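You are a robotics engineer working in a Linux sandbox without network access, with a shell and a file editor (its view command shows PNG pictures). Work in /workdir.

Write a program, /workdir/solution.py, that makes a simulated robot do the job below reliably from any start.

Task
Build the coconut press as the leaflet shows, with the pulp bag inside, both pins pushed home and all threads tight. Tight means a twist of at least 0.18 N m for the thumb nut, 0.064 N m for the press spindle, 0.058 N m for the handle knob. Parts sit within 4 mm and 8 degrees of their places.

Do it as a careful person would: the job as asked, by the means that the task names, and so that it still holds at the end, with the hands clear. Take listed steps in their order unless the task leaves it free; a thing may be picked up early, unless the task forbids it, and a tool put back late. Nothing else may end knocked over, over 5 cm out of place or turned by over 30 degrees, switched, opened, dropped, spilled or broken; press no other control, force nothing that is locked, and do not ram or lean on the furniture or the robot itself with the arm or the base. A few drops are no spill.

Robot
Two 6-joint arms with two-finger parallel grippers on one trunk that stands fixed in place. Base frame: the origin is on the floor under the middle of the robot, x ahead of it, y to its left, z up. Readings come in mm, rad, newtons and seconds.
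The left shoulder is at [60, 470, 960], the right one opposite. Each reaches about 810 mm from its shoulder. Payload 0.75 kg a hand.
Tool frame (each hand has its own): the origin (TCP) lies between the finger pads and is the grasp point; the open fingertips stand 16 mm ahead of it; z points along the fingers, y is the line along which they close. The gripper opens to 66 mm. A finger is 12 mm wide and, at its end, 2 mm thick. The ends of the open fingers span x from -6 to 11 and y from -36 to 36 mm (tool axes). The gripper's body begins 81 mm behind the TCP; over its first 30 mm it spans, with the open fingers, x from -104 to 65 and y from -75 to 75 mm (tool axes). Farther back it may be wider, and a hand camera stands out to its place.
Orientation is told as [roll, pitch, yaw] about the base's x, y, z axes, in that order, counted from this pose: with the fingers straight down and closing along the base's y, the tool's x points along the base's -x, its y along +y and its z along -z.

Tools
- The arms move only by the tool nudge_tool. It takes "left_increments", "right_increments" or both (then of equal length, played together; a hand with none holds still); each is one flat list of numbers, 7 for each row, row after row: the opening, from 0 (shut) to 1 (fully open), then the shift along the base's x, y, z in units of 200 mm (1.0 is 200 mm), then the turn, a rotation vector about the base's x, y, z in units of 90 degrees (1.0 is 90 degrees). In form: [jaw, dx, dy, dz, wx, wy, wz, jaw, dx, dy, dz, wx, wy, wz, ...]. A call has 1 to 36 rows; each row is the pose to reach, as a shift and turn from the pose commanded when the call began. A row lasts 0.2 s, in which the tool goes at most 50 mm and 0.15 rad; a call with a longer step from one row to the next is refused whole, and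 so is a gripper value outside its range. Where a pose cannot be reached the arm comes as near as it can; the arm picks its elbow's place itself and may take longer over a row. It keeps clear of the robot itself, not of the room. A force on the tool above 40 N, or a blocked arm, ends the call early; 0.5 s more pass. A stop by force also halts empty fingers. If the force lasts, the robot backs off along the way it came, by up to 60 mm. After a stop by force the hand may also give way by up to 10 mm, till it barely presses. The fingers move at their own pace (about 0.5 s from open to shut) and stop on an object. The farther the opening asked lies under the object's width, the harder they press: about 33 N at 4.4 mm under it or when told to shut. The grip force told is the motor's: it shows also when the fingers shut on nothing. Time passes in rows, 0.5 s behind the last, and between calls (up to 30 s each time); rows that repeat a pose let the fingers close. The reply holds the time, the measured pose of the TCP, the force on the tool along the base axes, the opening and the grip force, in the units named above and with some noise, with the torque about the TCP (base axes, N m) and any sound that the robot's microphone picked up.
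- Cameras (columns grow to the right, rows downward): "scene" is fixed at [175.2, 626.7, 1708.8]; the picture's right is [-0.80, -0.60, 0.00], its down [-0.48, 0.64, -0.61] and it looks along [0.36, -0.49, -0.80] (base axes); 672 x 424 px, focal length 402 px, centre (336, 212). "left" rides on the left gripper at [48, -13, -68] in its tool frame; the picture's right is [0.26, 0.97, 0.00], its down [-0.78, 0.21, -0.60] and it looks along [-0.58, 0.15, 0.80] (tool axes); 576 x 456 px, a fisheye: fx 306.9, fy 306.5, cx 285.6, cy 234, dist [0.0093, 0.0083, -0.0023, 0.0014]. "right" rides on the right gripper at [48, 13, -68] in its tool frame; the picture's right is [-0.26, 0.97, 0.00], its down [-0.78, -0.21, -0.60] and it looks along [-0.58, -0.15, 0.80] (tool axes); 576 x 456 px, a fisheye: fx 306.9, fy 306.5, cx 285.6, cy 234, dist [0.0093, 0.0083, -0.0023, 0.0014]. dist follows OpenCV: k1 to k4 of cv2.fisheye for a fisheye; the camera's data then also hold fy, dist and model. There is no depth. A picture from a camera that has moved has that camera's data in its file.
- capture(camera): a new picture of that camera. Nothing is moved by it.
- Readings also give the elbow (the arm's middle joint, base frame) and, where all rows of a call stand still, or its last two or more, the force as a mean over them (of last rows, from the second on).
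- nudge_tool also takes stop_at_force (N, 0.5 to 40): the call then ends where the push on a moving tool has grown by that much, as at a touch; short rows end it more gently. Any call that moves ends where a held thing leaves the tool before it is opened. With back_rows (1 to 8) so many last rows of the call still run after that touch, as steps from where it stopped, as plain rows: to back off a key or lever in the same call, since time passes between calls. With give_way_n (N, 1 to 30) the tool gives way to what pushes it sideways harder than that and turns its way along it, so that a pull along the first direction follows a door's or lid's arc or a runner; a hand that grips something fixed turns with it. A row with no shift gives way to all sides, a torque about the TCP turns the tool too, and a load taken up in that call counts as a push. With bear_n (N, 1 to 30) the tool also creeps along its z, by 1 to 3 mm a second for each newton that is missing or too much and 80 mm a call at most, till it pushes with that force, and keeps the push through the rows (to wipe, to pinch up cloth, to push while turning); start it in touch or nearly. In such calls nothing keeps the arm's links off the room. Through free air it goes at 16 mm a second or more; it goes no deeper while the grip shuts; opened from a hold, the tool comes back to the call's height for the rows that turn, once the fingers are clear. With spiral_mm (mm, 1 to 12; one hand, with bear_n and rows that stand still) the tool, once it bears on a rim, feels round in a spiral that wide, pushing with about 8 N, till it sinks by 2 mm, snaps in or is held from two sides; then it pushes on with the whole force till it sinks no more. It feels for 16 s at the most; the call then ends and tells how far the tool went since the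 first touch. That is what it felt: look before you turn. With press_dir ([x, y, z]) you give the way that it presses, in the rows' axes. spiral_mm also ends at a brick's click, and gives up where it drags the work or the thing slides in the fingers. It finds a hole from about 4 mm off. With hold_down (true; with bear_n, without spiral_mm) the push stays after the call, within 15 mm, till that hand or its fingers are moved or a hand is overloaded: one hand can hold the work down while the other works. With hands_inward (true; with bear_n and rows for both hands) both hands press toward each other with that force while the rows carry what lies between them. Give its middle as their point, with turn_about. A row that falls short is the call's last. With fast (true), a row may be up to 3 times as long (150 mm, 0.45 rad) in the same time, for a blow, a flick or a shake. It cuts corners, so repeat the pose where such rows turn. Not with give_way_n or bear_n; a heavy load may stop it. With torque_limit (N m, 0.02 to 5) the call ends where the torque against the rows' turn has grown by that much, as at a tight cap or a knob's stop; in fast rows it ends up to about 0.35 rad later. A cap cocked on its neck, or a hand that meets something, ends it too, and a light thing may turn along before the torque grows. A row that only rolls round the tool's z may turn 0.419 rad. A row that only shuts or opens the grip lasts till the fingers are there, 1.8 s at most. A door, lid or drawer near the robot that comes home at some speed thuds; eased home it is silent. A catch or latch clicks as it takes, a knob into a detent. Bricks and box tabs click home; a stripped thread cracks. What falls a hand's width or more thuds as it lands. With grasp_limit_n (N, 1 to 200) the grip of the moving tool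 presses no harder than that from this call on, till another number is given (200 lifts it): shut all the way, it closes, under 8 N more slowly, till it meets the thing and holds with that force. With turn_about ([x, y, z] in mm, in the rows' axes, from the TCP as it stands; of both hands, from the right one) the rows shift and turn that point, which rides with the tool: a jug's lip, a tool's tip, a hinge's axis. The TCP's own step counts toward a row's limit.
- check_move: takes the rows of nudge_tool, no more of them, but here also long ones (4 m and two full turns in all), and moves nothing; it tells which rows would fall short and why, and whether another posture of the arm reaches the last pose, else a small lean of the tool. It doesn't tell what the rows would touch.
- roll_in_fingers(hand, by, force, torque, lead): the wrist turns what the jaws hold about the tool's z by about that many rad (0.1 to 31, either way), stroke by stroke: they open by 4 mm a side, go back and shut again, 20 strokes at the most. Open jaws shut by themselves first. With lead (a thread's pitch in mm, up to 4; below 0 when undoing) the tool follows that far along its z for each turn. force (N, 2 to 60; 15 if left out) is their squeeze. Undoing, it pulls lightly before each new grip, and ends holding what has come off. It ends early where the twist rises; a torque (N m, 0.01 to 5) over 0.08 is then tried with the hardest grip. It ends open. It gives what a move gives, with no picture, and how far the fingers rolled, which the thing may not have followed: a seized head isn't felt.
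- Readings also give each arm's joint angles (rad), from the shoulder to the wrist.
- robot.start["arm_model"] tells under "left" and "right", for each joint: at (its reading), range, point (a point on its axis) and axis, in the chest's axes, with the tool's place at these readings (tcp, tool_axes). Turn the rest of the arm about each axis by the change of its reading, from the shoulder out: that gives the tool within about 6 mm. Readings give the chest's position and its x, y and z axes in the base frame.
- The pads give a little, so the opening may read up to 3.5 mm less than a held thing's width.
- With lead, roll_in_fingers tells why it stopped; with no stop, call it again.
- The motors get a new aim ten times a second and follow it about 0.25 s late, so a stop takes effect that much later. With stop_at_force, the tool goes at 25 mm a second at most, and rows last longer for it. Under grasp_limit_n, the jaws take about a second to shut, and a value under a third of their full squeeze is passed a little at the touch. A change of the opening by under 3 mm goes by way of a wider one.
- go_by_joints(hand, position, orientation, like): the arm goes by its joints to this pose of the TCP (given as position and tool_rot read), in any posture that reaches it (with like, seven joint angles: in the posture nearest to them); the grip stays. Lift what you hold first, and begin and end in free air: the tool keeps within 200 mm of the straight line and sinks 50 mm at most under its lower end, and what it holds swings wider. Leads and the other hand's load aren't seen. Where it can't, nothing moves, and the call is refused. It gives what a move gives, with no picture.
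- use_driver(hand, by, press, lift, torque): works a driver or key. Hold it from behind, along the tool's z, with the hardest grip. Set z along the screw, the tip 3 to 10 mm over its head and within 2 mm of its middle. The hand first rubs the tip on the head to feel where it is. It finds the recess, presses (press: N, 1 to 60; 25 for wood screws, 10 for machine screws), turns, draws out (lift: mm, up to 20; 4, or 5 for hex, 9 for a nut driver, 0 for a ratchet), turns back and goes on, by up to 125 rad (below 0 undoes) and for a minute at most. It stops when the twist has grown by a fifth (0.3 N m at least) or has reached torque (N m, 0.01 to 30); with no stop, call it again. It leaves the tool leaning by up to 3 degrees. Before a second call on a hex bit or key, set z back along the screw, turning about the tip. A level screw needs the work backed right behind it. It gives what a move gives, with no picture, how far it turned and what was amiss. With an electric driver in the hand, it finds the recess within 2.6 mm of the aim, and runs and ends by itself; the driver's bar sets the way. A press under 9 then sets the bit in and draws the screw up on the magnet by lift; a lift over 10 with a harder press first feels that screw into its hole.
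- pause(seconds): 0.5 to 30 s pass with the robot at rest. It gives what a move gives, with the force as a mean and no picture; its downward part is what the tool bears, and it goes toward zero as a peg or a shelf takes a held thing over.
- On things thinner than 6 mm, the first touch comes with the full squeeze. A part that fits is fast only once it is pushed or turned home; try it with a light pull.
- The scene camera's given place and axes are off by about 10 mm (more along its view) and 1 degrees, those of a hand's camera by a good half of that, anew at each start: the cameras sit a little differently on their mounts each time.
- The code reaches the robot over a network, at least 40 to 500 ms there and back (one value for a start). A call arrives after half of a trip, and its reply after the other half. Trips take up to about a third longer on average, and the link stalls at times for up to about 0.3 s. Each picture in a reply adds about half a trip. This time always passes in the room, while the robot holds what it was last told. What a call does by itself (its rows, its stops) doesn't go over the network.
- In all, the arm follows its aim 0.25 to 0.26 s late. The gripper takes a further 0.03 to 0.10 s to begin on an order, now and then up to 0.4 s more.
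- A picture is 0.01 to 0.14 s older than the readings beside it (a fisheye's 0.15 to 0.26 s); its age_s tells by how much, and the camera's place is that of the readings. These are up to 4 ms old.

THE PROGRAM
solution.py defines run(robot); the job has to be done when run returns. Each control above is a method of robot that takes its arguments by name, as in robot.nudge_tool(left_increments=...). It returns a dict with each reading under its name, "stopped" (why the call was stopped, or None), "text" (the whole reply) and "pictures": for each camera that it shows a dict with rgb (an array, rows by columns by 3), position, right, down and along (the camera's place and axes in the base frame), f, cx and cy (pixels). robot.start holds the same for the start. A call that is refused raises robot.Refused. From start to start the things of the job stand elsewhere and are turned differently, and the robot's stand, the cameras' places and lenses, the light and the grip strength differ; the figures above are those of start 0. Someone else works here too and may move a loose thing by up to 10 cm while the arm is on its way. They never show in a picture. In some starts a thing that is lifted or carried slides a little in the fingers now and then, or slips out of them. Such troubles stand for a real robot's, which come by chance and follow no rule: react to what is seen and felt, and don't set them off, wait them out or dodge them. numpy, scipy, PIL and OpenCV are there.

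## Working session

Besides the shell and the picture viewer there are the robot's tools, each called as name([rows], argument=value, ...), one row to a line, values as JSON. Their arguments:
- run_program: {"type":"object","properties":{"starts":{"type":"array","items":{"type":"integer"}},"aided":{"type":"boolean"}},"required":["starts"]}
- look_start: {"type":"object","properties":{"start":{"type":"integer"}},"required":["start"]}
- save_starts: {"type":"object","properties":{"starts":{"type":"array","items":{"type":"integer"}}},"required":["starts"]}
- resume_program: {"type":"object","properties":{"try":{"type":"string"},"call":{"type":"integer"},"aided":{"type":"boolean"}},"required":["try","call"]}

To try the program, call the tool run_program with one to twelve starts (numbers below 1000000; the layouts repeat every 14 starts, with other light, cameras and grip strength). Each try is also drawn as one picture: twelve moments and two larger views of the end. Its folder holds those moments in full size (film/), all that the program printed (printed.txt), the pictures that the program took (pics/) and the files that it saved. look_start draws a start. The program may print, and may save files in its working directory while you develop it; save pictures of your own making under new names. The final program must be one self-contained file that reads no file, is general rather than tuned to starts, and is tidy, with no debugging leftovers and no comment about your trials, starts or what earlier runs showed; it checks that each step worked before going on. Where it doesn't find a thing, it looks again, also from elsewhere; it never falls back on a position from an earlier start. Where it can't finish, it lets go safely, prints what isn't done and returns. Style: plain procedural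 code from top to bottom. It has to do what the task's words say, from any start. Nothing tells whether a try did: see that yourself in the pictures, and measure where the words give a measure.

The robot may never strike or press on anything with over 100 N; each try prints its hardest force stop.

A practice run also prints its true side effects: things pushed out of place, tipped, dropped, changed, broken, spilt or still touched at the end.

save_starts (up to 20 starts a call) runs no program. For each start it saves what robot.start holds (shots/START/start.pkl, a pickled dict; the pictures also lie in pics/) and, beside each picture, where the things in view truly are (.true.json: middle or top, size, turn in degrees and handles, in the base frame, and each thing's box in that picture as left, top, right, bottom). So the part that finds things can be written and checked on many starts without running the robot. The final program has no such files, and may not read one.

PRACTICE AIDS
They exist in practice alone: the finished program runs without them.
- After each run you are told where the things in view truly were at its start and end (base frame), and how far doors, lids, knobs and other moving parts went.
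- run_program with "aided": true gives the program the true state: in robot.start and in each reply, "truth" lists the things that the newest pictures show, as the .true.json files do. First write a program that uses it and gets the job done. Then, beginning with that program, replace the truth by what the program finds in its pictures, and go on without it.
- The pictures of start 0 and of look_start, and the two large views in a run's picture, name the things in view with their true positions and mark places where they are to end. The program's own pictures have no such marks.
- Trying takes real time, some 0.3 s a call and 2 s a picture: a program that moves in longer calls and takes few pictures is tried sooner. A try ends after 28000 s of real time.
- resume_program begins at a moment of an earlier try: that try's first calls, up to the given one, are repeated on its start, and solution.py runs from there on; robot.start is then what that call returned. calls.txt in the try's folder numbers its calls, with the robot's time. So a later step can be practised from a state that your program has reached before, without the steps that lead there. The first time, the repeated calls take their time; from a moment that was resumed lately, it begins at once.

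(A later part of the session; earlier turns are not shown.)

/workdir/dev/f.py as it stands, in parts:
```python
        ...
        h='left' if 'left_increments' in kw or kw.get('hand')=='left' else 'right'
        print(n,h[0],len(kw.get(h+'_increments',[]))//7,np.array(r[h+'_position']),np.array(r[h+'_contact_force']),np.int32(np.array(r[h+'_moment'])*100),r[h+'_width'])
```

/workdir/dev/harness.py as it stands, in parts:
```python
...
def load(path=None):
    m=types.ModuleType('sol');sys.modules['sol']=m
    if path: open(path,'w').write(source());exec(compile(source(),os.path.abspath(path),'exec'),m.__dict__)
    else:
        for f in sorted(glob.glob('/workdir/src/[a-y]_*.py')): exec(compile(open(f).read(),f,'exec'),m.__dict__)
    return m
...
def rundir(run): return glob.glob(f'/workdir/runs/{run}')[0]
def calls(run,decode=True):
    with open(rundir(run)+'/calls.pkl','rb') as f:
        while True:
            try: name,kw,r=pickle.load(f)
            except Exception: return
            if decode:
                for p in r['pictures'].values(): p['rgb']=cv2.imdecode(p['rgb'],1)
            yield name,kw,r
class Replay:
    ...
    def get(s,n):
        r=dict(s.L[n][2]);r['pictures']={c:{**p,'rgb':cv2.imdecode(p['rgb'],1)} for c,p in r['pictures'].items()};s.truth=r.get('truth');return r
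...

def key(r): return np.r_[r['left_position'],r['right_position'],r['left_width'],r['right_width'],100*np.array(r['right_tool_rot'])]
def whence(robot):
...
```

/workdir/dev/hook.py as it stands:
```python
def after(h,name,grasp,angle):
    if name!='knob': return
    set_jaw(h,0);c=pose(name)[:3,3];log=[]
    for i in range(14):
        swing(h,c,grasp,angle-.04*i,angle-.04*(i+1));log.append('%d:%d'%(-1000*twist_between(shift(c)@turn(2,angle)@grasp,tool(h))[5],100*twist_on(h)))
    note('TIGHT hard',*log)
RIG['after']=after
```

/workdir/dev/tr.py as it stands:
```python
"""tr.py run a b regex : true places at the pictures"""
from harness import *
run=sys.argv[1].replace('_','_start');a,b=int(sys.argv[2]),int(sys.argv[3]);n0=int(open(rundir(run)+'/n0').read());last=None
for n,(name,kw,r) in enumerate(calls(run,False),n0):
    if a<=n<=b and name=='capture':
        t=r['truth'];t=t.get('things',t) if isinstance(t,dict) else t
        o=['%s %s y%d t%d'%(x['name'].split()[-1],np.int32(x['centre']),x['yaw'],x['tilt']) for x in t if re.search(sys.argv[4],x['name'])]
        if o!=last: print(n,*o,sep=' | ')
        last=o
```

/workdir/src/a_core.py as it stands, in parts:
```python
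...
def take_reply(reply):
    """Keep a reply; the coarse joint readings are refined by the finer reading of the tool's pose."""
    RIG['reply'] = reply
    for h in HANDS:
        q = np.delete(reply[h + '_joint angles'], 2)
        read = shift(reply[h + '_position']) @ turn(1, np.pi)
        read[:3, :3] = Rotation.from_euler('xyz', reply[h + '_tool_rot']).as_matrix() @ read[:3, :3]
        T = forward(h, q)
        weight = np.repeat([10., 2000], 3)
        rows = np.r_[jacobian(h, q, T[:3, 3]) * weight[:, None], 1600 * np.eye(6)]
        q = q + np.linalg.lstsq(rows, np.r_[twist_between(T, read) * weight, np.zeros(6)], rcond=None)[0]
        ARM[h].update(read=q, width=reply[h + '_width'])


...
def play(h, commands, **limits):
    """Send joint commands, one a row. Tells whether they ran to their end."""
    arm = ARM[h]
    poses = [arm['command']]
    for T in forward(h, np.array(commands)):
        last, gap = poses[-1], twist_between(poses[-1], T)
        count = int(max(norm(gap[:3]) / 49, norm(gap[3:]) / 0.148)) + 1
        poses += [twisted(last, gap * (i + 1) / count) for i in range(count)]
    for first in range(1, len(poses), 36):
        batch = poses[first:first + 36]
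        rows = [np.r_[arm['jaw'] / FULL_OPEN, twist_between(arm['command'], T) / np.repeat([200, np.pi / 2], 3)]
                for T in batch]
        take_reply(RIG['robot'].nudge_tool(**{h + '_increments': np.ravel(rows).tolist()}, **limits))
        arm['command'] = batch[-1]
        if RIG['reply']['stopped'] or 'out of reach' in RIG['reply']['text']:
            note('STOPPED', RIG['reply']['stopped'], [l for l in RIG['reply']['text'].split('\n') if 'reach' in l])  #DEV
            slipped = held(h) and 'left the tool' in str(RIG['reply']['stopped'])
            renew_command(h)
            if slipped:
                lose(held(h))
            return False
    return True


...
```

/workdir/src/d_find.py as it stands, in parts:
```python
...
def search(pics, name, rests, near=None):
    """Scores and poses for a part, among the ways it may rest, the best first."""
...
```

```bash
cd /workdir/dev; python v.py 027_38:408,412,425 027_40:257 027_41:257 027_34:327 z=3.2 r=225 c=285 w=396 h=400; for a in "40 250 262" "41 250 262" "34 322 334" "33 286 297"; do set -- $a; python tr.py 027_$1 $2 $3 "pin|column" | tail -1 | cut -c1-420; ./L 027_$1 $2 $3 "saw|lined|slide" | tail -8; done
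```

```text
256 | column [427  52 849] y-93 t0 | pin [ 350 -313  766] y-92 t90 | column [ 414 -138  849] y-94 t0 | pin [ 366 -129  784] y-92 t90
254 saw base 0.57 chi 1 [-1.6 1.3 0.1] [-0. -0. 0.4]
254 saw pin 1 0.83 chi 0 [-0. 0.1 -0.] [0. 0. 0.1]
256 saw base 0.63 chi 3 [-1. 0.8 0.1] [-0. -0. -0.1]
256 saw base 0.63 chi 0 [-1.4 0.9 0.1] [-0. -0. 0.1]
256 saw pin 1 0.88 chi 0 [-0. 0.1 -0.1] [0. 0. 0.1]
260 lined [-1.6 -0.6 -0.2 -0.2 0.1 0.4]
261 slide [-0.3 0.2 36.5] 33.10
262 slide [-3.4 0.2 36.2] 29.47
253 | column [553 -18 849] y2 t0 | pin [553 -62 787] y3 t88 | column [363 -23 849] y-178 t0 | pin [ 351 -368  766] y-90 t90
253 saw pin 1 0.83 chi 0 [0. -0.1 0.1] [0.1 -0. -0.1]
256 lined [-0.2 -0.2 0.4 -0.2 0.2 -0.2]
257 slide [-0.1 -0.5 32.2] 31.72
258 slide [-0.6 -0.2 25.6] 25.22
259 slide [-0.5 -0.7 18.] 18.65
260 slide [-0.3 -0.8 12.1] 10.98
261 slide [0.2 -0.8 6.4] 5.13
262 slide [-0.4 -1.9 4.5] -0.60
331 lined [5.4 -4.7 -0.1 -2.3 -3.2 2.3]
332 slide [-4.4 -1.7 44.2] 37.36
334 slide [0.5 -0.6 33.5] 32.58
291 lined [-2.7 2. 0.8 1.5 0.7 -1.2]
292 slide [-2.2 2.2 41.5] 34.16
294 slide [-0.4 1. 37.4] 31.18
296 slide [2.2 1.1 25.2] 25.52
297 slide [2.1 1.1 17.5] 18.20
```

View /workdir/pics/a.png

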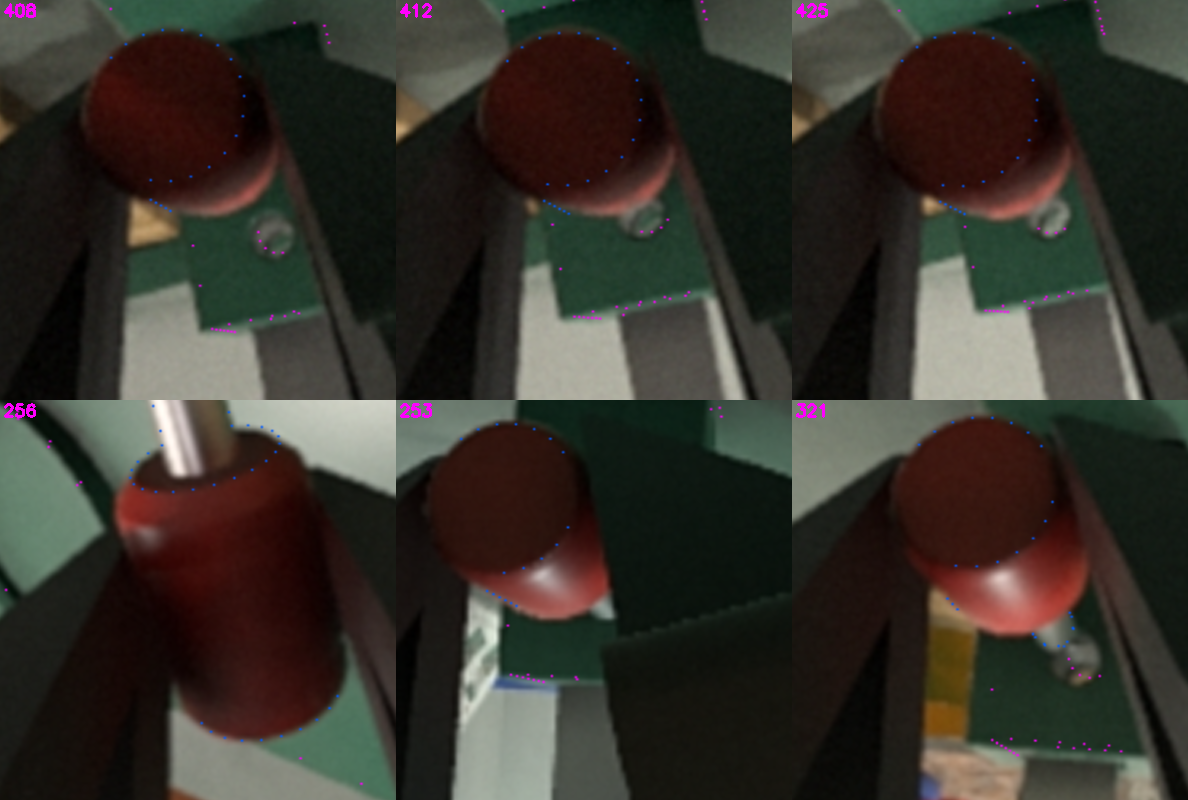

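```bash
cd /workdir/dev; python -c "
import pickle
o=pickle.load(open('/tmp/s_027_start38.pkl','rb'))
print(o[-1]['truth'][0]);print([t for t in o[-1]['truth'] if 'pin' in t['name']][-1])"; cat g2.py | head -40
```

```text
{'name': 'press base', 'centre': [440.0, 19.0, 775.0], 'size': [224.0, 198.0, 71.0], 'yaw': -89.0, 'tilt': 0, 'foot_top_z': [740.0, 811.0]}
{'name': 'locking pin', 'centre': [427.0, -72.0, 786.0], 'size': [16.0, 16.0, 61.0], 'yaw': -86.0, 'tilt': 89, 'foot_top_z': [776.0, 796.0]}
from harness import *
S=load()
def feats(h,q):
    F=S.frames(h,q);arms=np.diff([S.jacobian(h,q,F[k][:3,3])[2] for k in(2,3,6)],axis=0,prepend=0)
    g=-(S.SAG*arms).sum(0)*1000;g[3:5]=-arms[2,3:5]/200;g[5]=-S.jacobian(h,q,S.at(F[6],(-100,0,0)))[2,5]/100;g[1:3]/=10
    return dict(g=g,s=np.tanh(g/.06),q=q,sin=np.sin(q),cos=np.cos(q),s2=np.sin(2*q),c2=np.cos(2*q))
def prep(st):
    out,x=pickle.load(open(f'g{st}.pkl','rb'));ref={};D=[]
    for n,h,q,obs in out:
        if not obs: continue
        k=S.HANDS.index(h);e=x[18*k:18*k+12];tool=S.forward(h,q+e[6:]);cam=tool@S.camera_mount(h,e[:6]);rows=[]
        for name,rel,I in obs:
            T=cam@rel;R=tool if name=='fingers' else ref.setdefault(name,S.levelled(T,740 if name[:3]!='bar' else 899))
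            w,V=np.linalg.eigh(S.inv(S.inv(I+1e-9*np.eye(6))+np.diag([.3]*3+[.001]*3)**2));W=(V*np.sqrt(np.maximum(w,0))).T
            rows.append((name,W@S.twist_between(R,T),W@-S.lever(T[:3,3]-cam[:3,3])@np.kron(np.eye(2),tool[:3,:3]),W@-S.jacobian(h,q,T[:3,3])*(name!='fingers'),W))
        D.append((k,feats(h,q+e[6:]),rows))
    return D,list(ref)
def solve(D,names,terms,play,sig=.02):
    m=12+len(terms);N=2*m+6*len(names);sp=np.r_[np.tile(np.r_[4,4,6,[.01]*3,[.03]*6,np.broadcast_to(sig,len(terms))],2),np.concatenate([[9,9,.01+3*(n[:3]=='bar'),1e-4,1e-4,.05] for n in names])];B=[]
    for k,f,rows in D:
        A=np.zeros((6*len(rows),N));J=np.vstack([r[3] for r in rows]);A[:,k*m:k*m+12]=np.c_[np.vstack([r[2] for r in rows]),J]
        for i,(t,j) in enumerate(terms): A[:,k*m+12+i]=J[:,j]*f[t][j]
        for i,r in enumerate(rows):
            if r[0]!='fingers': c=2*m+6*names.index(r[0]);A[6*i:6*i+6,c:c+6]=r[4]
        C=np.linalg.cholesky(np.eye(len(A))+(J*play**2)@J.T);B.append((np.linalg.solve(C,A*sp),np.linalg.solve(C,np.concatenate([r[1] for r in rows])),2*np.log(np.diag(C)).sum()))
    w=np.ones(len(B))
    for _ in range(4):
        H=np.eye(N)+sum(u*A.T@A for u,(A,r,_) in zip(w,B));p=np.linalg.solve(H,sum(u*A.T@r for u,(A,r,_) in zip(w,B)));e=np.array([((r-A@p)**2).sum() for A,r,_ in B]);w=1/(1+e/20)
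    return (20*np.log(1+e/20)).sum()+p@p+sum(b[2] for b in B)+np.linalg.slogdet(H)[1],(p*sp)[:2*m].reshape(2,m)[:,12:]*1000
if __name__=='__main__':
  P=[prep(s) for s in(5,2,6,10)];base=np.array([solve(*p,[],S.JOINT_PLAY)[0] for p in P]);print(base,[len(p[0]) for p in P])
  for j in range(6):
    for ts in ('g','s','q','sin cos','s2 c2'):
        R=[solve(*p,[(t,j) for t in ts.split()],S.JOINT_PLAY) for p in P];d=np.array([r[0] for r in R])-base
        if d.sum()<-12: print(j+1,ts,np.int32(d),np.int32(np.vstack([r[1] for r in R]).T.round()).tolist())
```

```bash
cd /workdir/dev; python v.py 027_40:252,256,315 z=2.2 r=150 c=265 w=396 h=480; python tr.py 027_40 250 285 "pin" | cut -c1-420; ./L 027_40 246 292 "saw|lined|slide|grip|wigg" | cut -c1-70 | paste - - ; python tr.py 027_40 310 345 "pin" | cut -c1-420
```

```text
252 | pin [ 350 -313  766] y-92 t90 | pin [ 352 -135  785] y-93 t90
254 | pin [ 350 -313  766] y-92 t90 | pin [ 364 -129  785] y-92 t90
256 | pin [ 350 -313  766] y-92 t90 | pin [ 366 -129  784] y-92 t90
273 | pin [ 350 -313  766] y-92 t90 | pin [ 350 -124  786] y-93 t91
276 | pin [ 350 -313  766] y-92 t90 | pin [ 362 -129  784] y-92 t90
279 | pin [ 350 -313  766] y-92 t90 | pin [ 362 -129  785] y-92 t90
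281 | pin [ 350 -313  766] y-92 t90 | pin [ 367 -134  785] y-93 t90
283 | pin [ 350 -313  766] y-92 t90 | pin [ 367 -134  785] y-92 t89
246 grip pin 1 14.80 16 [0.1 -0. 0.]	248 saw pin 1 0.91 chi 0 [-0.8 0.1 0.7] [0. 0.1 -0.2]
252 saw base 0.56 chi 4 [0.4 1.2 1.3] [0.2 -0.1 -0.1]	252 saw base 0.55 chi 4 [0.7 5.8 0.9] [0.1 -0.1 0.8]
252 saw pin 1 0.83 chi 0 [0.1 -0.4 0.1] [0. -0. -0.3]	252 saw pin 1 0.85 chi 0 [-0. -0.1 0.] [-0. -0. -0.1]
254 saw base 0.59 chi 2 [-0.8 0.8 0.2] [0. -0.1 -0.2]	254 saw base 0.57 chi 1 [-1.6 1.3 0.1] [-0. -0. 0.4]
254 saw pin 1 0.83 chi 0 [-0. 0.1 -0.] [0. 0. 0.1]	256 saw base 0.63 chi 3 [-1. 0.8 0.1] [-0. -0. -0.1]
256 saw base 0.63 chi 0 [-1.4 0.9 0.1] [-0. -0. 0.1]	256 saw pin 1 0.88 chi 0 [-0. 0.1 -0.1] [0. 0. 0.1]
260 lined [-1.6 -0.6 -0.2 -0.2 0.1 0.4]	261 slide [-0.3 0.2 36.5] 33.10
262 slide [-3.4 0.2 36.2] 29.47	263 wiggled [-1.9 -1.6 36.6]
264 slide [-3.1 -0.5 36.2] 29.56	265 wiggled [-1.6 -1.9 36.3]
266 slide [-2.9 -1.3 35.9] 29.31	267 wiggled [-2.3 -2.7 36.1]
268 slide [-3.4 -1.6 36.1] 29.12	269 wiggled [-3.2 -1. 36.]
270 slide [-3.9 0.6 35.6] 29.01	273 saw base 0.59 chi 1 [0.8 -0.6 -0.2] [-0. -0. -0.1]
273 saw base 0.62 chi 0 [1.5 -1.7 -0.] [-0. -0. -0.1]	273 saw pin 1 0.87 chi 2 [-0.9 0.7 -1.3] [0.1 1. 0.3]
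273 saw pin 1 0.87 chi 0 [-0. 0. -0.1] [0. 0.1 -0.]	276 saw base 0.53 chi 2 [-0. -1.4 -0.] [-0. 0. -0.6]
276 saw base 0.62 chi 3 [1.3 -4.4 0.1] [-0. 0. -1.9]	276 saw pin 1 0.58 chi 0 [-0.2 -0.3 0.2] [-0. -0.1 -0.1]
279 saw base 0.68 chi 1 [-0.5 -0.9 0.1] [-0. 0. -0.]	279 saw pin 1 0.65 chi 0 [-0.2 0. -0.1] [-0. -0. -0.]
281 saw base 0.71 chi 0 [0. -0.2 0.] [0. -0. -0.]	281 saw pin 1 0.45 chi 0 [-0.2 0. -0.] [-0. -0.1 -0.1]
282 lined [0. -0.3 -0.3 -0.1 -0.6 0.3]	283 saw base 0.71 chi 0 [0.1 -0.1 0.] [0. -0. 0.]
283 saw pin 1 0.59 chi 0 [0.1 0.2 -0.1] [0. 0. 0.]	283 lined [0.1 -0.1 -0.4 -0.1 -0.6 0.3]
284 slide [-0. -0.9 32.3] 31.40	285 slide [0.6 -0.3 25.3] 25.27
286 slide [0. 0.1 17.5] 18.32	287 slide [0.3 -0.3 10.4] 10.51
288 slide [-0. -0.4 3.1] 3.39	289 slide [-0.8 -0.4 0.] -3
310 | pin [363  56 781] y-95 t93 | pin [ 405 -136  786] y-91 t88
312 | pin [376  53 784] y-95 t91 | pin [ 405 -136  786] y-91 t88
314 | pin [381  54 785] y-95 t91 | pin [ 405 -136  786] y-91 t88
332 | pin [367  54 784] y-94 t90 | pin [ 405 -137  786] y-89 t88
335 | pin [379  53 786] y-94 t89 | pin [ 405 -137  786] y-89 t88
337 | pin [379  54 787] y-94 t89 | pin [ 405 -137  786] y-89 t88
339 | pin [380  51 785] y-94 t90 | pin [ 405 -137  786] y-89 t88
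343 | pin [381  51 784] y-95 t90 | pin [ 405 -137  786] y-89 t88
```

View /workdir/pics/a.png

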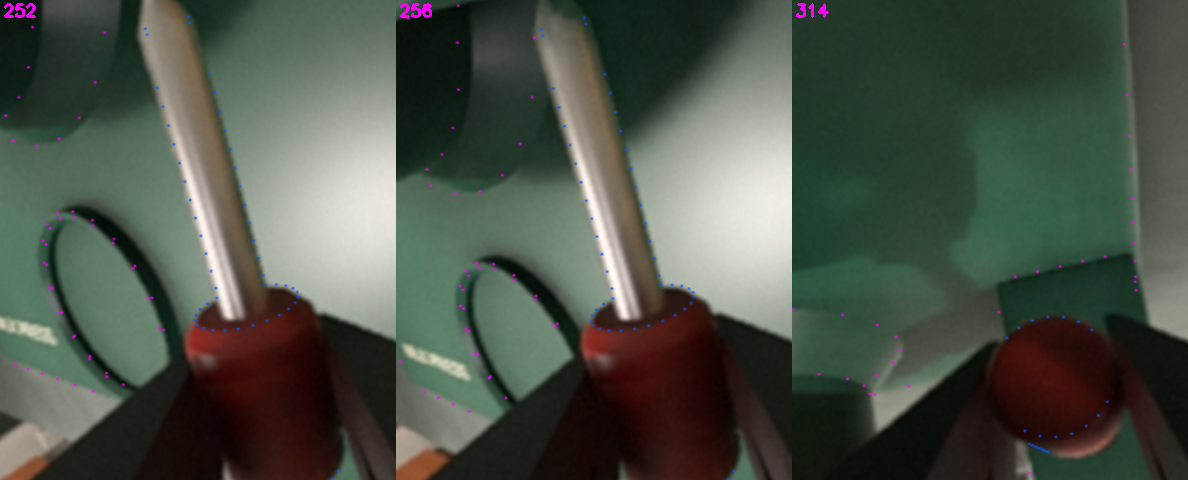

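```bash
cd /workdir/dev; ./L 027_32 382 394 "saw cup|grasp|PLAN|grip"; python tr.py 027_32 382 420 "cup"; ./L 027_34 404 521 "saw (cup|sieve|base)|grasp|PLAN|grip|lined|PLACED" | cut -c1-75 | paste - - ; python tr.py 027_34 404 535 "cup|sieve"; ./L 027_37 515 522 "saw"; python v.py 027_32:389 027_34:418,454,520 027_37:521 027_34:527
```

```text
382 grasp cup [('left', 5.7, 35), ('right', inf, 70)]
382 PLAN cup 5.72 pick
385 saw cup 0.67 chi 1 [-1.2 1.9 1.1] [0.3 -0.5 0.1]
388 saw cup 0.78 chi 0 [0.6 0. -0.] [-0.1 0. -0.]
390 grip cup 5.10 1.50 [0.2 -0. 0.1]
382 | cup [280 240 762] y4 t19
398 | cup [280 237 762] y5 t19
404 saw base 0.66 chi 1 [0. -0.6 0.1] [-0. -0. -0.2]	404 saw base 0.64 chi 0 [-0. -0.8 0.1] [-0. -0. -0.4]
404 PLACED pin 2 0.57 0.07 0.62	404 grasp cup [('left', 3.7, 30), ('right', inf, 70)]
404 PLAN cup 3.71 pick	408 saw base 0.69 chi 3 [-1.5 -0.9 0.8] [-0.1 0.1 -0.1]
408 saw cup 0.89 chi 1 [-0.1 -0.1 2.3] [-1.9 0.3 -0.]	410 saw base 0.79 chi 0 [0. -0.3 0.] [-0. -0. -0.1]
410 saw cup 0.88 chi 0 [-0.2 0.3 -0.] [0.3 0.1 -0.]	413 grip cup 52.10 53.00 [0.6 -0. -0.1]
415 saw base 0.81 chi 1 [-0.1 -0.5 0.4] [-0. 0. -0.2]	415 saw cup 0.71 chi 1 [-0.2 0.6 -0.9] [-0.3 0.3 0.]
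418 saw base 0.50 chi 1 [-0.3 -1.2 0.1] [-0. 0. 0.1]	418 saw base 0.45 chi 0 [1.4 -1.6 0.] [0. -0. 0.5]
418 saw cup 0.84 chi 0 [-0.2 1. 0.2] [0.5 0.1 0.]	418 saw cup 0.83 chi 0 [-0.1 0.3 0.1] [0.1 0. 0.]
431 saw base 0.68 chi 0 [0.4 0.6 0.] [0. -0. -0.3]	431 saw base 0.72 chi 1 [0.1 -0.5 0.2] [-0. -0. 0.1]
431 saw base 0.69 chi 3 [-0.8 0.2 0.3] [0. 0.1 0.1]	431 saw base 0.69 chi 0 [0. 0.2 0.2] [0. -0. 0.]
433 saw base 0.59 chi 1 [0.6 -0.2 0.1] [0. -0. 0.]	433 saw base 0.64 chi 0 [-0. -1.5 -0.] [0. -0. 0.5]
433 saw cup 0.79 chi 0 [-0.1 0.3 0.2] [-0. -0. 0.]	433 saw cup 0.82 chi 0 [-0. 0.1 0.1] [0.1 0. 0.]
435 saw base 0.30 chi 0 [0.1 -0. -0.] [-0. -0. 0.]	435 saw base 0.40 chi 2 [-0.2 -5.7 0.] [-0. 0. 0.4]
435 saw cup 0.82 chi 0 [0. -0.1 -0.] [-0. 0. -0.]	437 saw base 0.32 chi 0 [-0.1 -0.4 0.1] [-0. 0. -0.]
437 saw base 0.57 chi 0 [0.6 -1.4 0.] [0. -0. -0.]	437 saw cup 0.81 chi 0 [0. -0. -0.] [-0.1 -0. 0.]
447 lined [-0.3 0.1 0. 0.4 -0.1 -0.7]	454 saw base 0.45 chi 2 [0.3 1.4 0.1] [0. -0. -0.1]
454 saw base 0.57 chi 0 [0.5 1.6 0.1] [0. -0. -0.3]	454 saw cup 0.55 chi 5 [-0.5 -2.2 2.4] [-1.1 -0.2 -0.]
454 saw cup 0.83 chi 5 [0.1 -3.8 2.6] [-7.8 -2.4 -0.]	454 PLACED cup 4.66 4.53 8.69
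461 saw base 0.63 chi 3 [-0.8 1.4 0.2] [0. 0. -0.1]	461 saw base 0.70 chi 0 [-1. 2.1 0.] [0. 0. -0.3]
463 saw base 0.71 chi 1 [-1.1 -0.2 -0.1] [-0. 0. 0.2]	466 saw base 0.73 chi 2 [0.2 -1.2 0.2] [0. -0. 0.]
469 saw base 0.73 chi 1 [-0.1 -0.6 0.2] [0. 0. 0.1]	469 grasp cup [('left', 4.6, 25), ('right', 1.6, 10)]
469 PLAN cup 1.57 pick	473 saw base 0.69 chi 10 [1.3 1.9 0.8] [0.1 -0.1 0.]
473 saw cup 0.75 chi 0 [0.2 -0.8 0.9] [-0.7 -0.4 0.]	475 saw base 0.73 chi 3 [0.3 0.5 0.5] [0. -0. 0.]
475 saw cup 0.79 chi 0 [0. -0.3 -0.2] [-0.4 -0.2 0.]	478 grip cup 51.30 53.00 [-0.2 0. 0.3]
482 saw base 0.75 chi 2 [0.1 0.5 0.4] [0. -0. 0.]	482 saw cup 0.78 chi 1 [-0.1 -1.3 -0.8] [-0.1 -0.3 0.]
484 saw base 0.74 chi 2 [0.3 0.5 0.6] [0.1 -0. -0.1]	484 saw cup 0.81 chi 0 [0. -0.1 0.] [-0.1 -0.1 0.]
484 saw cup 0.82 chi 0 [0. 0.1 -0.] [0.1 0. -0.]	487 saw base 0.65 chi 3 [1.2 -0.9 0.3] [0. -0.1 0.2]
487 saw base 0.73 chi 1 [2.7 -0.7 0.2] [0. -0. -0.]	487 saw cup 0.54 chi 0 [0.1 0.2 0.1] [-0.1 0. 0.]
489 saw base 0.72 chi 5 [-2. -1. 0.3] [-0. 0. -0.1]	489 saw cup 0.67 chi 0 [0. 0.2 -0.3] [0.2 -0. -0.]
491 saw base 0.79 chi 1 [-0.6 0. 0.2] [0. -0. -0.]	491 saw cup 0.76 chi 0 [0. 0.2 -0.1] [0.2 -0. -0.]
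497 lined [0. 0.4 -0.4 0. 0.2 0.2]	498 saw base 0.77 chi 1 [-0.2 -0. 0.2] [0. -0. -0.]
498 saw cup 0.80 chi 0 [0. -0. 0.1] [0. -0. 0.]	499 lined [0.3 0.5 -0.5 0. 0.2 0.2]
506 saw base 0.69 chi 3 [-0.8 0.9 0.4] [0. 0. -0.]	506 saw cup 0.81 chi 2 [-0.2 0.8 1.6] [0.7 0.1 0.]
506 PLACED cup 0.79 1.14 0.68	506 grasp sieve [('left', 3.9, 30), ('right', 2.9, 20)]
506 PLAN sieve 2.87 pick	510 saw base 0.45 chi 1 [0.4 0.6 0.2] [0. -0. -0.1]
510 saw base 0.58 chi 2 [5.8 1.3 0.3] [0. -0. 0.2]	510 saw sieve 0.45 chi 7 [3.7 3.3 4.5] [0.2 0.8 0.]
510 saw sieve 0.54 chi 6 [5.2 6.1 5.2] [5.3 -2.5 -0.1]	512 saw base 0.48 chi 0 [-0.2 0.4 0.1] [0. -0. -0.1]
512 saw base 0.69 chi 1 [1.8 1. 0.1] [0. -0. -0.9]	512 saw sieve 0.59 chi 1 [-0.2 0.5 0.7] [0.4 0.2 0.1]
516 grip sieve 55.00 56.20 [-0.7 0. -0.4]	518 saw base 0.53 chi 0 [-0.1 0.2 0.1] [0. -0. 0.]
518 saw base 0.54 chi 0 [1.3 0.9 0.1] [0. -0. 0.4]	518 saw sieve 0.49 chi 1 [0.1 0. 0.3] [2.4 -1.6 -0.1]
518 saw sieve 0.54 chi 2 [0. 0.5 2.9] [6.7 -3.1 -0.1]	521 saw base 0.56 chi 4 [-2.9 -0. -0.] [0. 0. -0.2]
521 saw base 0.72 chi 3 [-5.5 0.2 0.5] [0. -0. 0.6]	521 saw sieve 0.48 chi 0 [0. -0.4 -0.1] [-0.9 -0.2 0.]
521 saw sieve 0.45 chi 0 [-0.1 -1. 0.9] [1.3 0.1 0.1]	
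404 | cup [458 446 756] y-69 t0 | sieve [300 110 757] y-171 t20
415 | cup [459 446 798] y-69 t0 | sieve [300 110 757] y-171 t20
418 | cup [413 -81 792] y-61 t1 | sieve [300 110 757] y-171 t20
424 | cup [ 257  429 1032] y25 t30 | sieve [300 110 757] y-171 t20
433 | cup [415 -82 790] y-60 t1 | sieve [300 110 757] y-171 t20
435 | cup [417 -82 777] y-60 t0 | sieve [300 110 757] y-171 t20
437 | cup [416 -84 773] y-60 t1 | sieve [300 110 757] y-171 t20
454 | cup [418 -86 770] y-61 t9 | sieve [300 110 757] y-171 t20
482 | cup [418 -86 787] y-61 t9 | sieve [300 110 757] y-171 t20
484 | cup [416 -76 788] y-62 t1 | sieve [300 110 757] y-171 t20
487 | cup [417 -75 779] y-62 t1 | sieve [300 110 757] y-171 t20
489 | cup [417 -74 780] y-61 t1 | sieve [300 110 757] y-171 t20
491 | cup [418 -79 774] y-61 t1 | sieve [300 110 757] y-171 t20
498 | cup [417 -78 773] y-61 t1 | sieve [300 110 757] y-171 t20
506 | cup [417 -79 767] y-61 t0 | sieve [300 110 757] y-171 t20
518 | cup [417 -79 767] y-61 t0 | sieve [298 110 805] y-165 t25
521 | cup [417 -79 767] y-61 t0 | sieve [419 -80 816] y-144 t16
525 | cup [417 -79 767] y-61 t0 | sieve [417 -81 783] y-145 t0
515 saw base 0.72 chi 0 [-0.1 -0.1 -0.] [0. 0. -0.1]
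515 saw bag 0.57 chi 0 [-0.2 0.3 0.2] [0.5 -0. -0.]
515 saw bag 0.64 chi 1 [-0.4 0.5 0.4] [1. 0.3 0.]
519 saw base 0.66 chi 0 [-0. 0.1 0.1] [0. -0. 0.]
519 saw base 0.65 chi 0 [-0.1 0.4 0.1] [0. -0. -0.1]
519 saw bag 0.71 chi 2 [-0.4 0.3 1.7] [-1.1 -0.4 0.]
521 saw bag 0.51 chi 0 [-0.5 -0.4 0.1] [-0.8 0.8 0.]
521 saw bag 0.60 chi 0 [-0.4 -0.4 -2.2] [-0.1 0.1 0.]
521 saw bag 0.62 chi 0 [-0. 0. -0.1] [-0. 0. 0.]
```

View /workdir/pics/a.png

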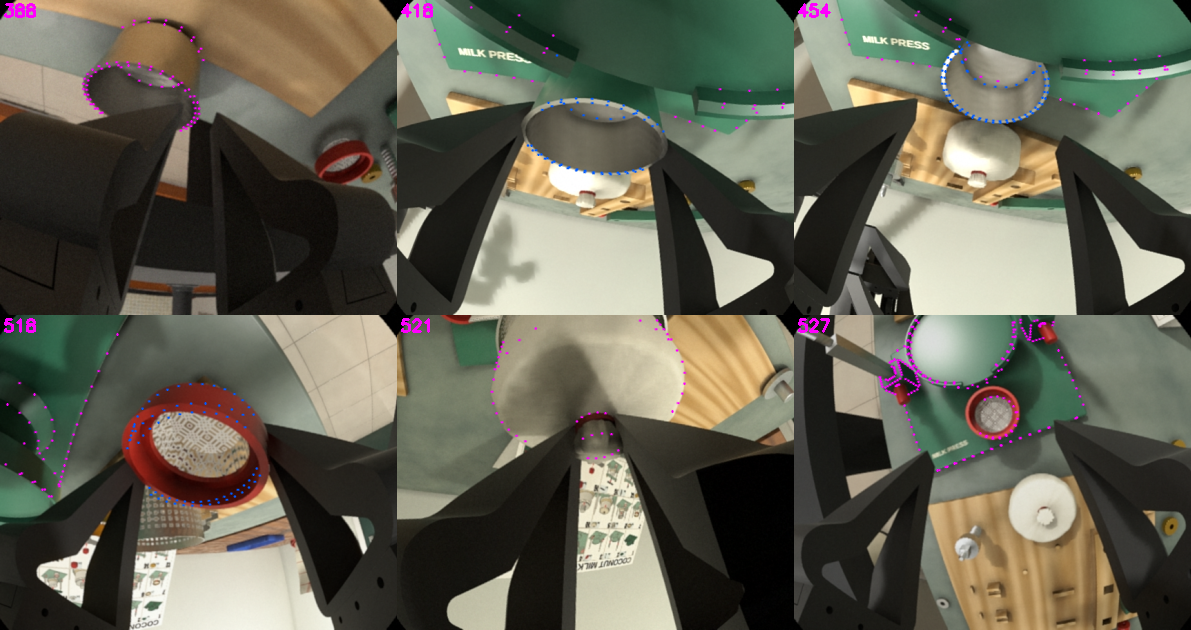

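```bash
cd /workdir/dev; cat > q.py <<'E'
"""q.py run a b : joint readings and forces of the calls"""
from harness import *
for arg in sys.argv[1:]:
  run,a,b=arg.split(':');run=run.replace('_','_start');a,b=int(a),int(b);n0=int(open(rundir(run)+'/n0').read());print(run)
  for n,(name,kw,r) in enumerate(calls(run,False),n0):
    if n>b: break
    if a<=n and name!='capture':
        h=kw.get('hand') or [k for k in kw if 'incr' in k][0].split('_')[0]
        print(n,name[:5],h[0],len(kw.get(h+'_increments',[]))//7,np.int32(r[h+'_position']),' '.join('%.2f'%x for x in np.delete(r[h+'_joint angles'],2)),'F',np.int32(r[h+'_contact_force']),'w',r[h+'_width'],(r['stopped'] or '')[:18],*[l[50:190] for l in r['text'].split('\n') if 'out of reach' in l])
E
python q.py 027_35:276:291 027_38:344:353 027_31:540:552 027_33:1141:1152 027_40:815:829; ./L 027_41 646 661 "grasp|PLAN|grip|saw bar" | cut -c1-80;  python tr.py 027_41 646 661 bar
```

```text
027_start35
276 nudge r 31 [366  94 795] 1.23 0.97 1.06 -0.81 0.78 1.78 F [-1 -4  1] w 14.5 
278 nudge r 7 [376  94 793] 1.21 0.99 1.03 -0.79 0.78 1.75 F [-1 -5 -1] w 14.5 
279 nudge r 36 [ 256 -425 1051] 0.19 -0.52 2.08 0.03 1.58 0.19 F [9 2 5] w 14.5 
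280 nudge r 1 [ 256 -425 1051] 0.19 -0.52 2.08 0.03 1.58 0.19 F [2 2 0] w 14.5 
281 nudge l 17 [391  62 924] 0.87 0.47 1.38 0.05 1.05 0.60 F [ 1 -1  0] w 29.8 
283 nudge l 27 [389  19 927] 1.10 0.60 1.22 -0.52 1.14 -1.85 F [  5 -11   1] w 29.8 
285 nudge l 28 [444 155 865] 0.42 0.48 1.78 1.07 0.84 -1.90 F [-2  0  0] w 29.8 
287 nudge l 35 [348  51 903] 1.14 0.32 1.91 -1.10 0.50 -2.40 F [ 0  0 -1] w 29.8 
289 nudge r 34 [458 -58 892] 0.98 0.65 1.29 -0.64 0.98 1.45 F [ 3 18 -4] w 13.4 stopped in row 26 
290 go_by r 0 [458 -59 892] 0.98 0.64 1.29 -0.64 0.99 1.46 F [0 0 0] w 13.4 
291 nudge r 13 [446 -27 861] 1.03 0.73 1.24 -0.68 0.94 1.53 F [10 15 -4] w 0.0 stopped in row 5 (
027_start38
344 nudge l 32 [342  44 903] 1.14 0.31 1.93 -1.16 0.43 -2.44 F [ 0  1 -1] w 29.6 
346 nudge r 36 [ 456 -422  999] 0.55 0.58 1.54 -1.15 1.98 1.77 F [ 9  5 -3] w 14.5 
347 nudge r 34 [309 104 827] 1.39 0.89 1.32 -1.43 0.81 2.62 F [-15 -22   7] w 14.5  arm can: row 29 (row 29: the arm would meet the other arm; short by 9.0 mm and 0.0 rad)
348 nudge r 15 [310 104 827] 1.39 0.89 1.32 -1.43 0.81 2.62 F [-14 -21   6] w 14.5  arm can: row 1 (row 1: the arm would meet the other arm; short by 32.0 mm and 0.052 rad)
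349 nudge l 2 [357  55 903] 1.11 0.31 1.93 -1.17 0.45 -2.48 F [10  6 -1] w 37.7 
350 nudge l 9 [346  62 915] 1.13 0.26 1.95 -1.10 0.49 -2.54 F [ 3 -1 -5] w 37.4 
351 nudge r 14 [332  96 827] 1.35 0.89 1.31 -1.44 0.81 2.60 F [-5 -7 -2] w 14.5  arm can: row 1 (row 1: the arm would meet the other arm; short by 15.0 mm and 0.017 rad)
352 go_by r 0 [332  96 827] 1.35 0.89 1.31 -1.44 0.81 2.61 F [ 0 -1  0] w 14.5 
353 nudge r 10 [377 112 803] 1.28 1.03 1.11 -1.41 0.77 2.58 F [-2 -6  3] w 14.5 
027_start31
540 nudge r 8 [ 679 -278  763] 0.14 1.17 0.74 0.67 1.00 1.75 F [-14  -1   0] w 42.8 
541 nudge r 2 [ 679 -278  763] 0.14 1.17 0.74 0.67 1.00 1.75 F [-15  -2   0] w 29.8 
542 nudge r 12 [ 677 -280  792] 0.14 1.11 0.76 0.64 1.05 1.80 F [ 5  1 -6] w 29.8 
544 nudge r 26 [ 662 -283  784] 0.14 1.09 0.81 0.62 1.07 1.82 F [-19  -2  -1] w 29.8 stopped in row 5 (
545 go_by r 0 [ 662 -284  784] 0.14 1.09 0.81 0.62 1.07 1.82 F [-6 -1 -2] w 29.8 
546 nudge r 26 [ 645 -288  781] 0.14 1.05 0.89 0.60 1.08 1.83 F [-18  -2  -1] w 29.8 stopped in row 5 (
547 go_by r 0 [ 645 -289  781] 0.14 1.05 0.89 0.60 1.08 1.83 F [-6  0 -2] w 29.8 
548 nudge r 26 [466 -25 963] 0.65 0.60 1.17 0.67 1.00 1.93 F [ 2  0 -2] w 29.8 
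550 nudge r 6 [466 -24 953] 0.65 0.62 1.17 0.69 0.99 1.90 F [ 6  5 -2] w 29.8 
551 nudge l 25 [ 487   58 1017] 0.58 0.56 1.06 0.66 1.16 2.80 F [ 0  0 -1] w 44.8 
027_start33
1142 nudge r 2 [ 634 -226  804] 0.55 1.07 0.74 -0.52 1.18 -1.54 F [-5 -2 -1] w 26.8 
1143 nudge r 8 [ 641 -226  775] 0.55 1.20 0.60 -0.53 1.23 -1.55 F [ 4  2 -1] w 26.8 
1145 nudge r 8 [ 647 -224  783] 0.55 1.19 0.58 -0.54 1.22 -1.55 F [ 0 -1  0] w 26.8 stopped in row 5 (
1146 go_by r 0 [ 647 -224  784] 0.55 1.19 0.58 -0.54 1.22 -1.55 F [-11  -8   0] w 26.8 
1147 nudge r 10 [ 652 -221  791] 0.55 1.19 0.56 -0.54 1.22 -1.54 F [-4 -2  1] w 26.8 stopped in row 6 (
1148 go_by r 0 [ 652 -221  791] 0.55 1.19 0.56 -0.54 1.22 -1.54 F [10  6  0] w 26.8 
1149 nudge r 11 [ 650 -225  781] 0.55 1.20 0.58 -0.55 1.20 -1.54 F [-9 -5  9] w 26.8  arm can: row 8 (row 8: joint 2 at its end (1 is at the shoulder); short by 5.0 mm and 0.017 rad)
1150 go_by r 0 [ 650 -224  784] 0.55 1.19 0.58 -0.55 1.20 -1.54 F [-18 -10   0] w 26.8 stopped (right han
1151 nudge r 2 [ 652 -224  790] 0.55 1.19 0.57 -0.55 1.21 -1.54 F [-21 -12   3] w 34.8 
1152 nudge r 9 [ 647 -221  816] 0.55 1.13 0.61 -0.54 1.24 -1.54 F [-9 -6  0] w 34.8 
027_start40
815 nudge r 8 [421 -38 945] 0.82 0.67 0.96 0.16 1.36 -0.65 F [3 5 3] w 29.6 
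816 nudge r 34 [421 -38 945] 0.82 0.67 0.96 0.17 1.36 -0.65 F [-12  -9  -6] w 29.6 
817 nudge r 8 [421 -38 945] 0.82 0.67 0.96 0.16 1.36 -0.66 F [-11 -10  -4] w 29.6 
818 nudge r 11 [417 -36 949] 0.82 0.68 0.92 0.16 1.41 -0.63 F [ 3  3 -2] w 29.8 stopped in row 6 (
819 go_by r 0 [417 -36 948] 0.82 0.68 0.92 0.16 1.41 -0.63 F [-2 -2 -6] w 29.6 
820 nudge l 2 [474  95 984] 0.39 0.80 1.05 1.24 1.58 -0.30 F [ 1 -1  0] w 60.8 
821 nudge l 9 [486 114 995] 0.35 0.81 0.99 1.23 1.63 -0.27 F [-1  0  0] w 60.8 
822 nudge r 7 [415 -39 948] 0.82 0.70 0.90 0.16 1.45 -0.63 F [10 12  2] w 29.8 stopped in row 5 (
823 go_by r 0 [416 -39 948] 0.82 0.70 0.90 0.16 1.45 -0.63 F [8 8 0] w 29.6 
824 nudge r 7 [416 -39 951] 0.82 0.71 0.87 0.16 1.48 -0.63 F [ 4  4 -2] w 29.8 stopped in row 5 (
825 go_by r 0 [416 -39 951] 0.82 0.71 0.87 0.16 1.48 -0.63 F [ 0  1 -5] w 29.6 
826 nudge l 2 [486 114 995] 0.35 0.81 0.99 1.23 1.64 -0.27 F [-3  0  0] w 65.7 
827 nudge l 9 [ 498  133 1002] 0.31 0.83 0.93 1.23 1.69 -0.23 F [ 8 -3  0] w 65.7 
828 nudge r 6 [416 -39 953] 0.82 0.71 0.85 0.16 1.49 -0.64 F [-2 -2 -7] w 29.6 stopped in row 6 (
829 go_by r 0 [415 -40 951] 0.82 0.71 0.86 0.16 1.49 -0.64 F [-6 -5 -7] w 29.6 
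646 grasp bar [('left', inf, 71), ('right', 10.8, 16)]
646 grasp bar [('left', inf, 71), ('right', 10.8, 16)]
646 grasp bar [('left', inf, 71), ('right', 10.8, 16)]
646 grasp bar [('left', inf, 71), ('right', 10.8, 16)]
646 grasp bar [('left', inf, 71), ('right', 9.2, 18)]
646 grasp bar [('left', inf, 71), ('right', inf, 71)]
646 grasp bar [('left', 4.4, 40), ('right', inf, 71)]
646 grasp bar [('left', inf, 71), ('right', inf, 71)]
646 grasp bar [('left', 4.6, 40), ('right', inf, 71)]
646 grasp bar [('left', inf, 71), ('right', inf, 71)]
646 grasp bar [('left', inf, 71), ('right', inf, 71)]
646 grasp bar [('left', inf, 71), ('right', inf, 71)]
646 grasp bar [('left', inf, 71), ('right', inf, 71)]
646 grasp bar [('left', inf, 71), ('right', inf, 71)]
646 grasp bar [('left', inf, 71), ('right', inf, 71)]
646 PLAN bar 9.21 pick
650 saw bar 0.97 chi 0 [0.3 0.6 -0.8] [0.4 0.3 0.1]
652 saw bar 0.91 chi 1 [-0.2 -0.4 -0.1] [-0.3 -0. -0.1]
659 grip bar 30.20 30 [-0.4 -0. -0.]
661 saw bar 0.77 chi 1 [1.4 0.4 0.] [2.9 -8.5 -0.7]
646 | barrel [460 -19 847] y167 t0 | bar [ 672 -274  749] y104 t0
661 | barrel [460 -19 847] y167 t0 | bar [ 669 -274  785] y103 t9
```

```bash
cd /workdir/dev; cat > rel.py <<'E'
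"""rel.py run:a:b:regex : true places relative to the base's middle"""
from harness import *
for arg in sys.argv[1:]:
  run,a,b,pat=arg.split(':');run=run.replace('_','_start');a,b=int(a),int(b);n0=int(open(rundir(run)+'/n0').read());last=None;out=[]
  for n,(name,kw,r) in enumerate(calls(run,False),n0):
    if n>b: break
    if name=='capture':
        for x in r['truth']:
            if 'base' in x['name']: y=np.radians(x['yaw']);m=np.array(x['centre'])+(-33*np.sin(y),33*np.cos(y),-775)
        o=['%s %.1f %.1f %d t%d'%(x['name'].split()[-1][:4],*(x['centre']-m),x['tilt']) for x in r['truth'] if n>=a and re.search(pat,x['name']) and np.linalg.norm((x['centre']-m)[:2])<120]
        if o and o!=last: out.append('%d: '%n+', '.join(o))
        last=o
  print(run,' | '.join(out))
E
python rel.py '027_41:440:650:dish|barrel|bag|disc' '027_31:410:540:dish|barrel|bag|disc' '027_40:503:735:dish|barrel'; ./L 027_41 505 522 "saw ba|lined|slide" | cut -c1-75 | paste - -; python q.py 027_41:516:521
```

```text
027_start41 458: dish 1.2 -1.0 855 t0 | 460: dish 1.2 -1.0 844 t0 | 462: dish 1.2 0.0 841 t0 | 476: dish 1.2 -2.0 821 t0 | 504: dish 1.2 -2.0 821 t0, barr 0.2 -2.0 888 t0 | 506: dish 1.2 -2.0 821 t0, barr 0.2 -1.0 877 t0 | 508: dish 1.2 -2.0 821 t0, barr 2.2 -3.0 876 t0 | 522: dish 1.2 -2.0 821 t0, barr 2.2 -4.0 847 t0 | 551: dish 0.2 -3.0 821 t0, barr 0.2 -3.0 884 t1 | 553: dish 0.2 -3.0 821 t0, barr 0.2 1.0 886 t1 | 557: dish 0.2 -3.0 821 t0, barr 0.2 1.0 879 t0 | 560: dish 0.2 -3.0 821 t0, barr 0.2 2.0 879 t0 | 562: dish 0.2 -3.0 821 t0, barr -0.8 0.0 871 t1 | 564: dish 0.2 -3.0 821 t0, barr 0.2 1.0 872 t1 | 579: dish 0.2 0.0 821 t0, barr 2.2 1.0 847 t0 | 593: dish 0.2 0.0 821 t0, barr 2.2 1.0 847 t0, bag 0.2 2.0 924 t4 | 595: dish 0.2 0.0 821 t0, barr 2.2 1.0 847 t0, bag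 1.2 2.0 913 t4 | 597: dish 0.2 0.0 821 t0, barr 2.2 1.0 847 t0, bag 0.2 2.0 905 t4 | 615: dish 0.2 1.0 821 t0, barr 2.2 2.0 847 t0, bag 2.2 5.0 839 t0 | 627: dish 0.2 1.0 821 t0, barr 2.2 2.0 847 t0, bag 2.2 5.0 839 t0, disc 4.2 2.0 916 t1 | 629: dish 0.2 1.0 821 t0, barr 2.2 2.0 847 t0, bag 2.2 5.0 839 t0, disc 3.2 1.0 913 t1 | 631: dish 0.2 1.0 821 t0, barr 2.2 2.0 847 t0, bag 2.2 5.0 839 t0, disc 3.2 1.0 904 t0 | 646: dish 0.2 1.0 821 t0, barr 2.2 2.0 847 t0, bag 2.2 4.0 839 t0, disc 3.2 0.0 872 t0
027_start31 419: dish 0.1 -2.7 854 t0 | 421: dish 0.1 0.3 843 t0 | 423: dish -0.9 0.3 839 t0 | 433: dish -0.9 -1.7 821 t0 | 445: dish -0.9 -1.7 821 t0, barr -0.9 0.3 888 t0 | 447: dish -0.9 -1.7 821 t0, barr 0.1 0.3 879 t0 | 449: dish -0.9 -1.7 821 t0, barr -0.9 1.3 872 t0 | 463: dish -0.9 -0.7 821 t0, barr 0.1 -0.7 847 t0 | 477: dish -0.9 -0.7 821 t0, barr 0.1 -0.7 847 t0, bag -1.9 0.3 923 t0 | 479: dish -0.9 -0.7 821 t0, barr 0.1 -0.7 847 t0, bag 0.1 -1.7 913 t1 | 481: dish -0.9 -0.7 821 t0, barr 0.1 -0.7 847 t0, bag 1.1 0.3 913 t1 | 497: dish -0.9 -0.7 821 t0, barr 1.1 -0.7 847 t0, bag 2.1 0.3 839 t0 | 510: dish -0.9 -0.7 821 t0, barr 1.1 -0.7 847 t0, bag 2.1 0.3 839 t0, disc -0.9 -1.7 921 t0 | 512: dish -0.9 -0.7 821 t0, barr 1.1 -0.7 847 t0, bag 2.1 0.3 839 t0, disc 0.1 -0.7 909 t0 | 514: dish -0.9 -0.7 821 t0, barr 1.1 -0.7 847 t0, bag 2.1 0.3 839 t0, disc 0.1 -0.7 903 t0 | 533: dish 1.1 -2.7 821 t0, barr 1.1 -2.7 847 t0, bag 3.1 -1.7 839 t0, disc 1.1 -2.7 872 t0
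027_start40 503: dish -0.9 0.3 821 t0 | 519: dish -0.9 0.3 821 t0, barr 1.1 1.3 884 t1 | 521: dish -0.9 0.3 821 t0, barr -0.9 2.3 874 t1 | 523: dish -0.9 0.3 821 t0, barr -0.9 1.3 873 t0 | 540: dish 0.1 4.3 821 t0, barr 1.1 3.3 847 t0 | 565: dish 0.1 3.3 821 t0, barr 1.1 3.3 883 t1 | 567: dish 0.1 3.3 821 t0, barr 0.1 0.3 886 t0 | 570: dish 0.1 3.3 821 t0, barr 1.1 0.3 878 t0 | 573: dish 0.1 3.3 821 t0, barr 2.1 0.3 879 t0 | 575: dish 0.1 3.3 821 t0, barr 3.1 -0.7 871 t1 | 581: dish 0.1 3.3 821 t0, barr 3.1 0.3 873 t0 | 599: dish 4.1 0.3 821 t0, barr 4.1 -0.7 847 t0 | 627: dish 2.1 -2.7 821 t0, barr 4.1 -2.7 882 t2 | 629: dish 2.1 -2.7 821 t0, barr 1.1 -0.7 884 t0 | 632: dish 2.1 -2.7 821 t0, barr 1.1 -0.7 880 t0 | 637: dish 2.1 -2.7 821 t0, barr 2.1 -0.7 869 t1 | 640: dish 2.1 -2.7 821 t0, barr 2.1 0.3 872 t1 | 653: dish 0.1 0.3 821 t0, barr 2.1 1.3 847 t0 | 698: dish 1.1 1.3 821 t0, barr 3.1 1.3 847 t0 | 731: dish 1.1 1.3 821 t0, barr 2.1 2.3 847 t0
506 saw base 0.60 chi 0 [0.4 -0.2 -0.] [0. -0. 0.2]	506 saw base 0.68 chi 0 [0.9 -0.7 -0.] [-0. -0. 0.6]
506 saw barrel 0.92 chi 0 [-0. 0. 0.] [0. 0.1 0.]	508 saw base 0.69 chi 0 [-0.5 -0.2 -0.] [0. 0. -0.]
508 saw barrel 0.88 chi 0 [-0. -0. 0.] [-0. 0. -0.]	513 lined [0. -0.6 0.7 -0. 0.2 0.]
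514 slide [0. -0.4 18.6] 19.71	515 slide [-0. -0.6 10.3] 11.56
516 slide [-0.5 0.1 2.] 3.26	517 slide [0.6 1.6 0.7] -3
522 saw base 0.54 chi 0 [-0.2 0.1 -0.] [0. 0. -0.]	522 saw base 0.66 chi 1 [-1.1 2. 0.] [0. -0. -1.2]
522 saw barrel 0.87 chi 0 [-0.1 -0.8 0.2] [0.2 0.2 0.]	
027_start41
516 nudge l 7 [462  16 881] 0.94 0.81 0.96 -0.31 1.11 -2.35 F [ 5 -6  0] w 3.6 
517 nudge l 7 [463  14 880] 0.94 0.81 0.97 -0.31 1.10 -2.35 F [ 4 -6  2] w 3.6 
518 nudge l 2 [463  14 879] 0.94 0.81 0.97 -0.30 1.10 -2.36 F [  8 -13   1] w 12.6 
519 nudge l 8 [461  16 898] 0.94 0.78 0.95 -0.31 1.14 -2.37 F [ 0  0 -1] w 12.6 
520 nudge l 2 [461  16 899] 0.94 0.78 0.95 -0.31 1.14 -2.37 F [ 3 -3  0] w 29.6 
521 nudge l 7 [456  17 924] 0.94 0.74 0.93 -0.30 1.20 -2.37 F [-3  5 -4] w 29.6 
```

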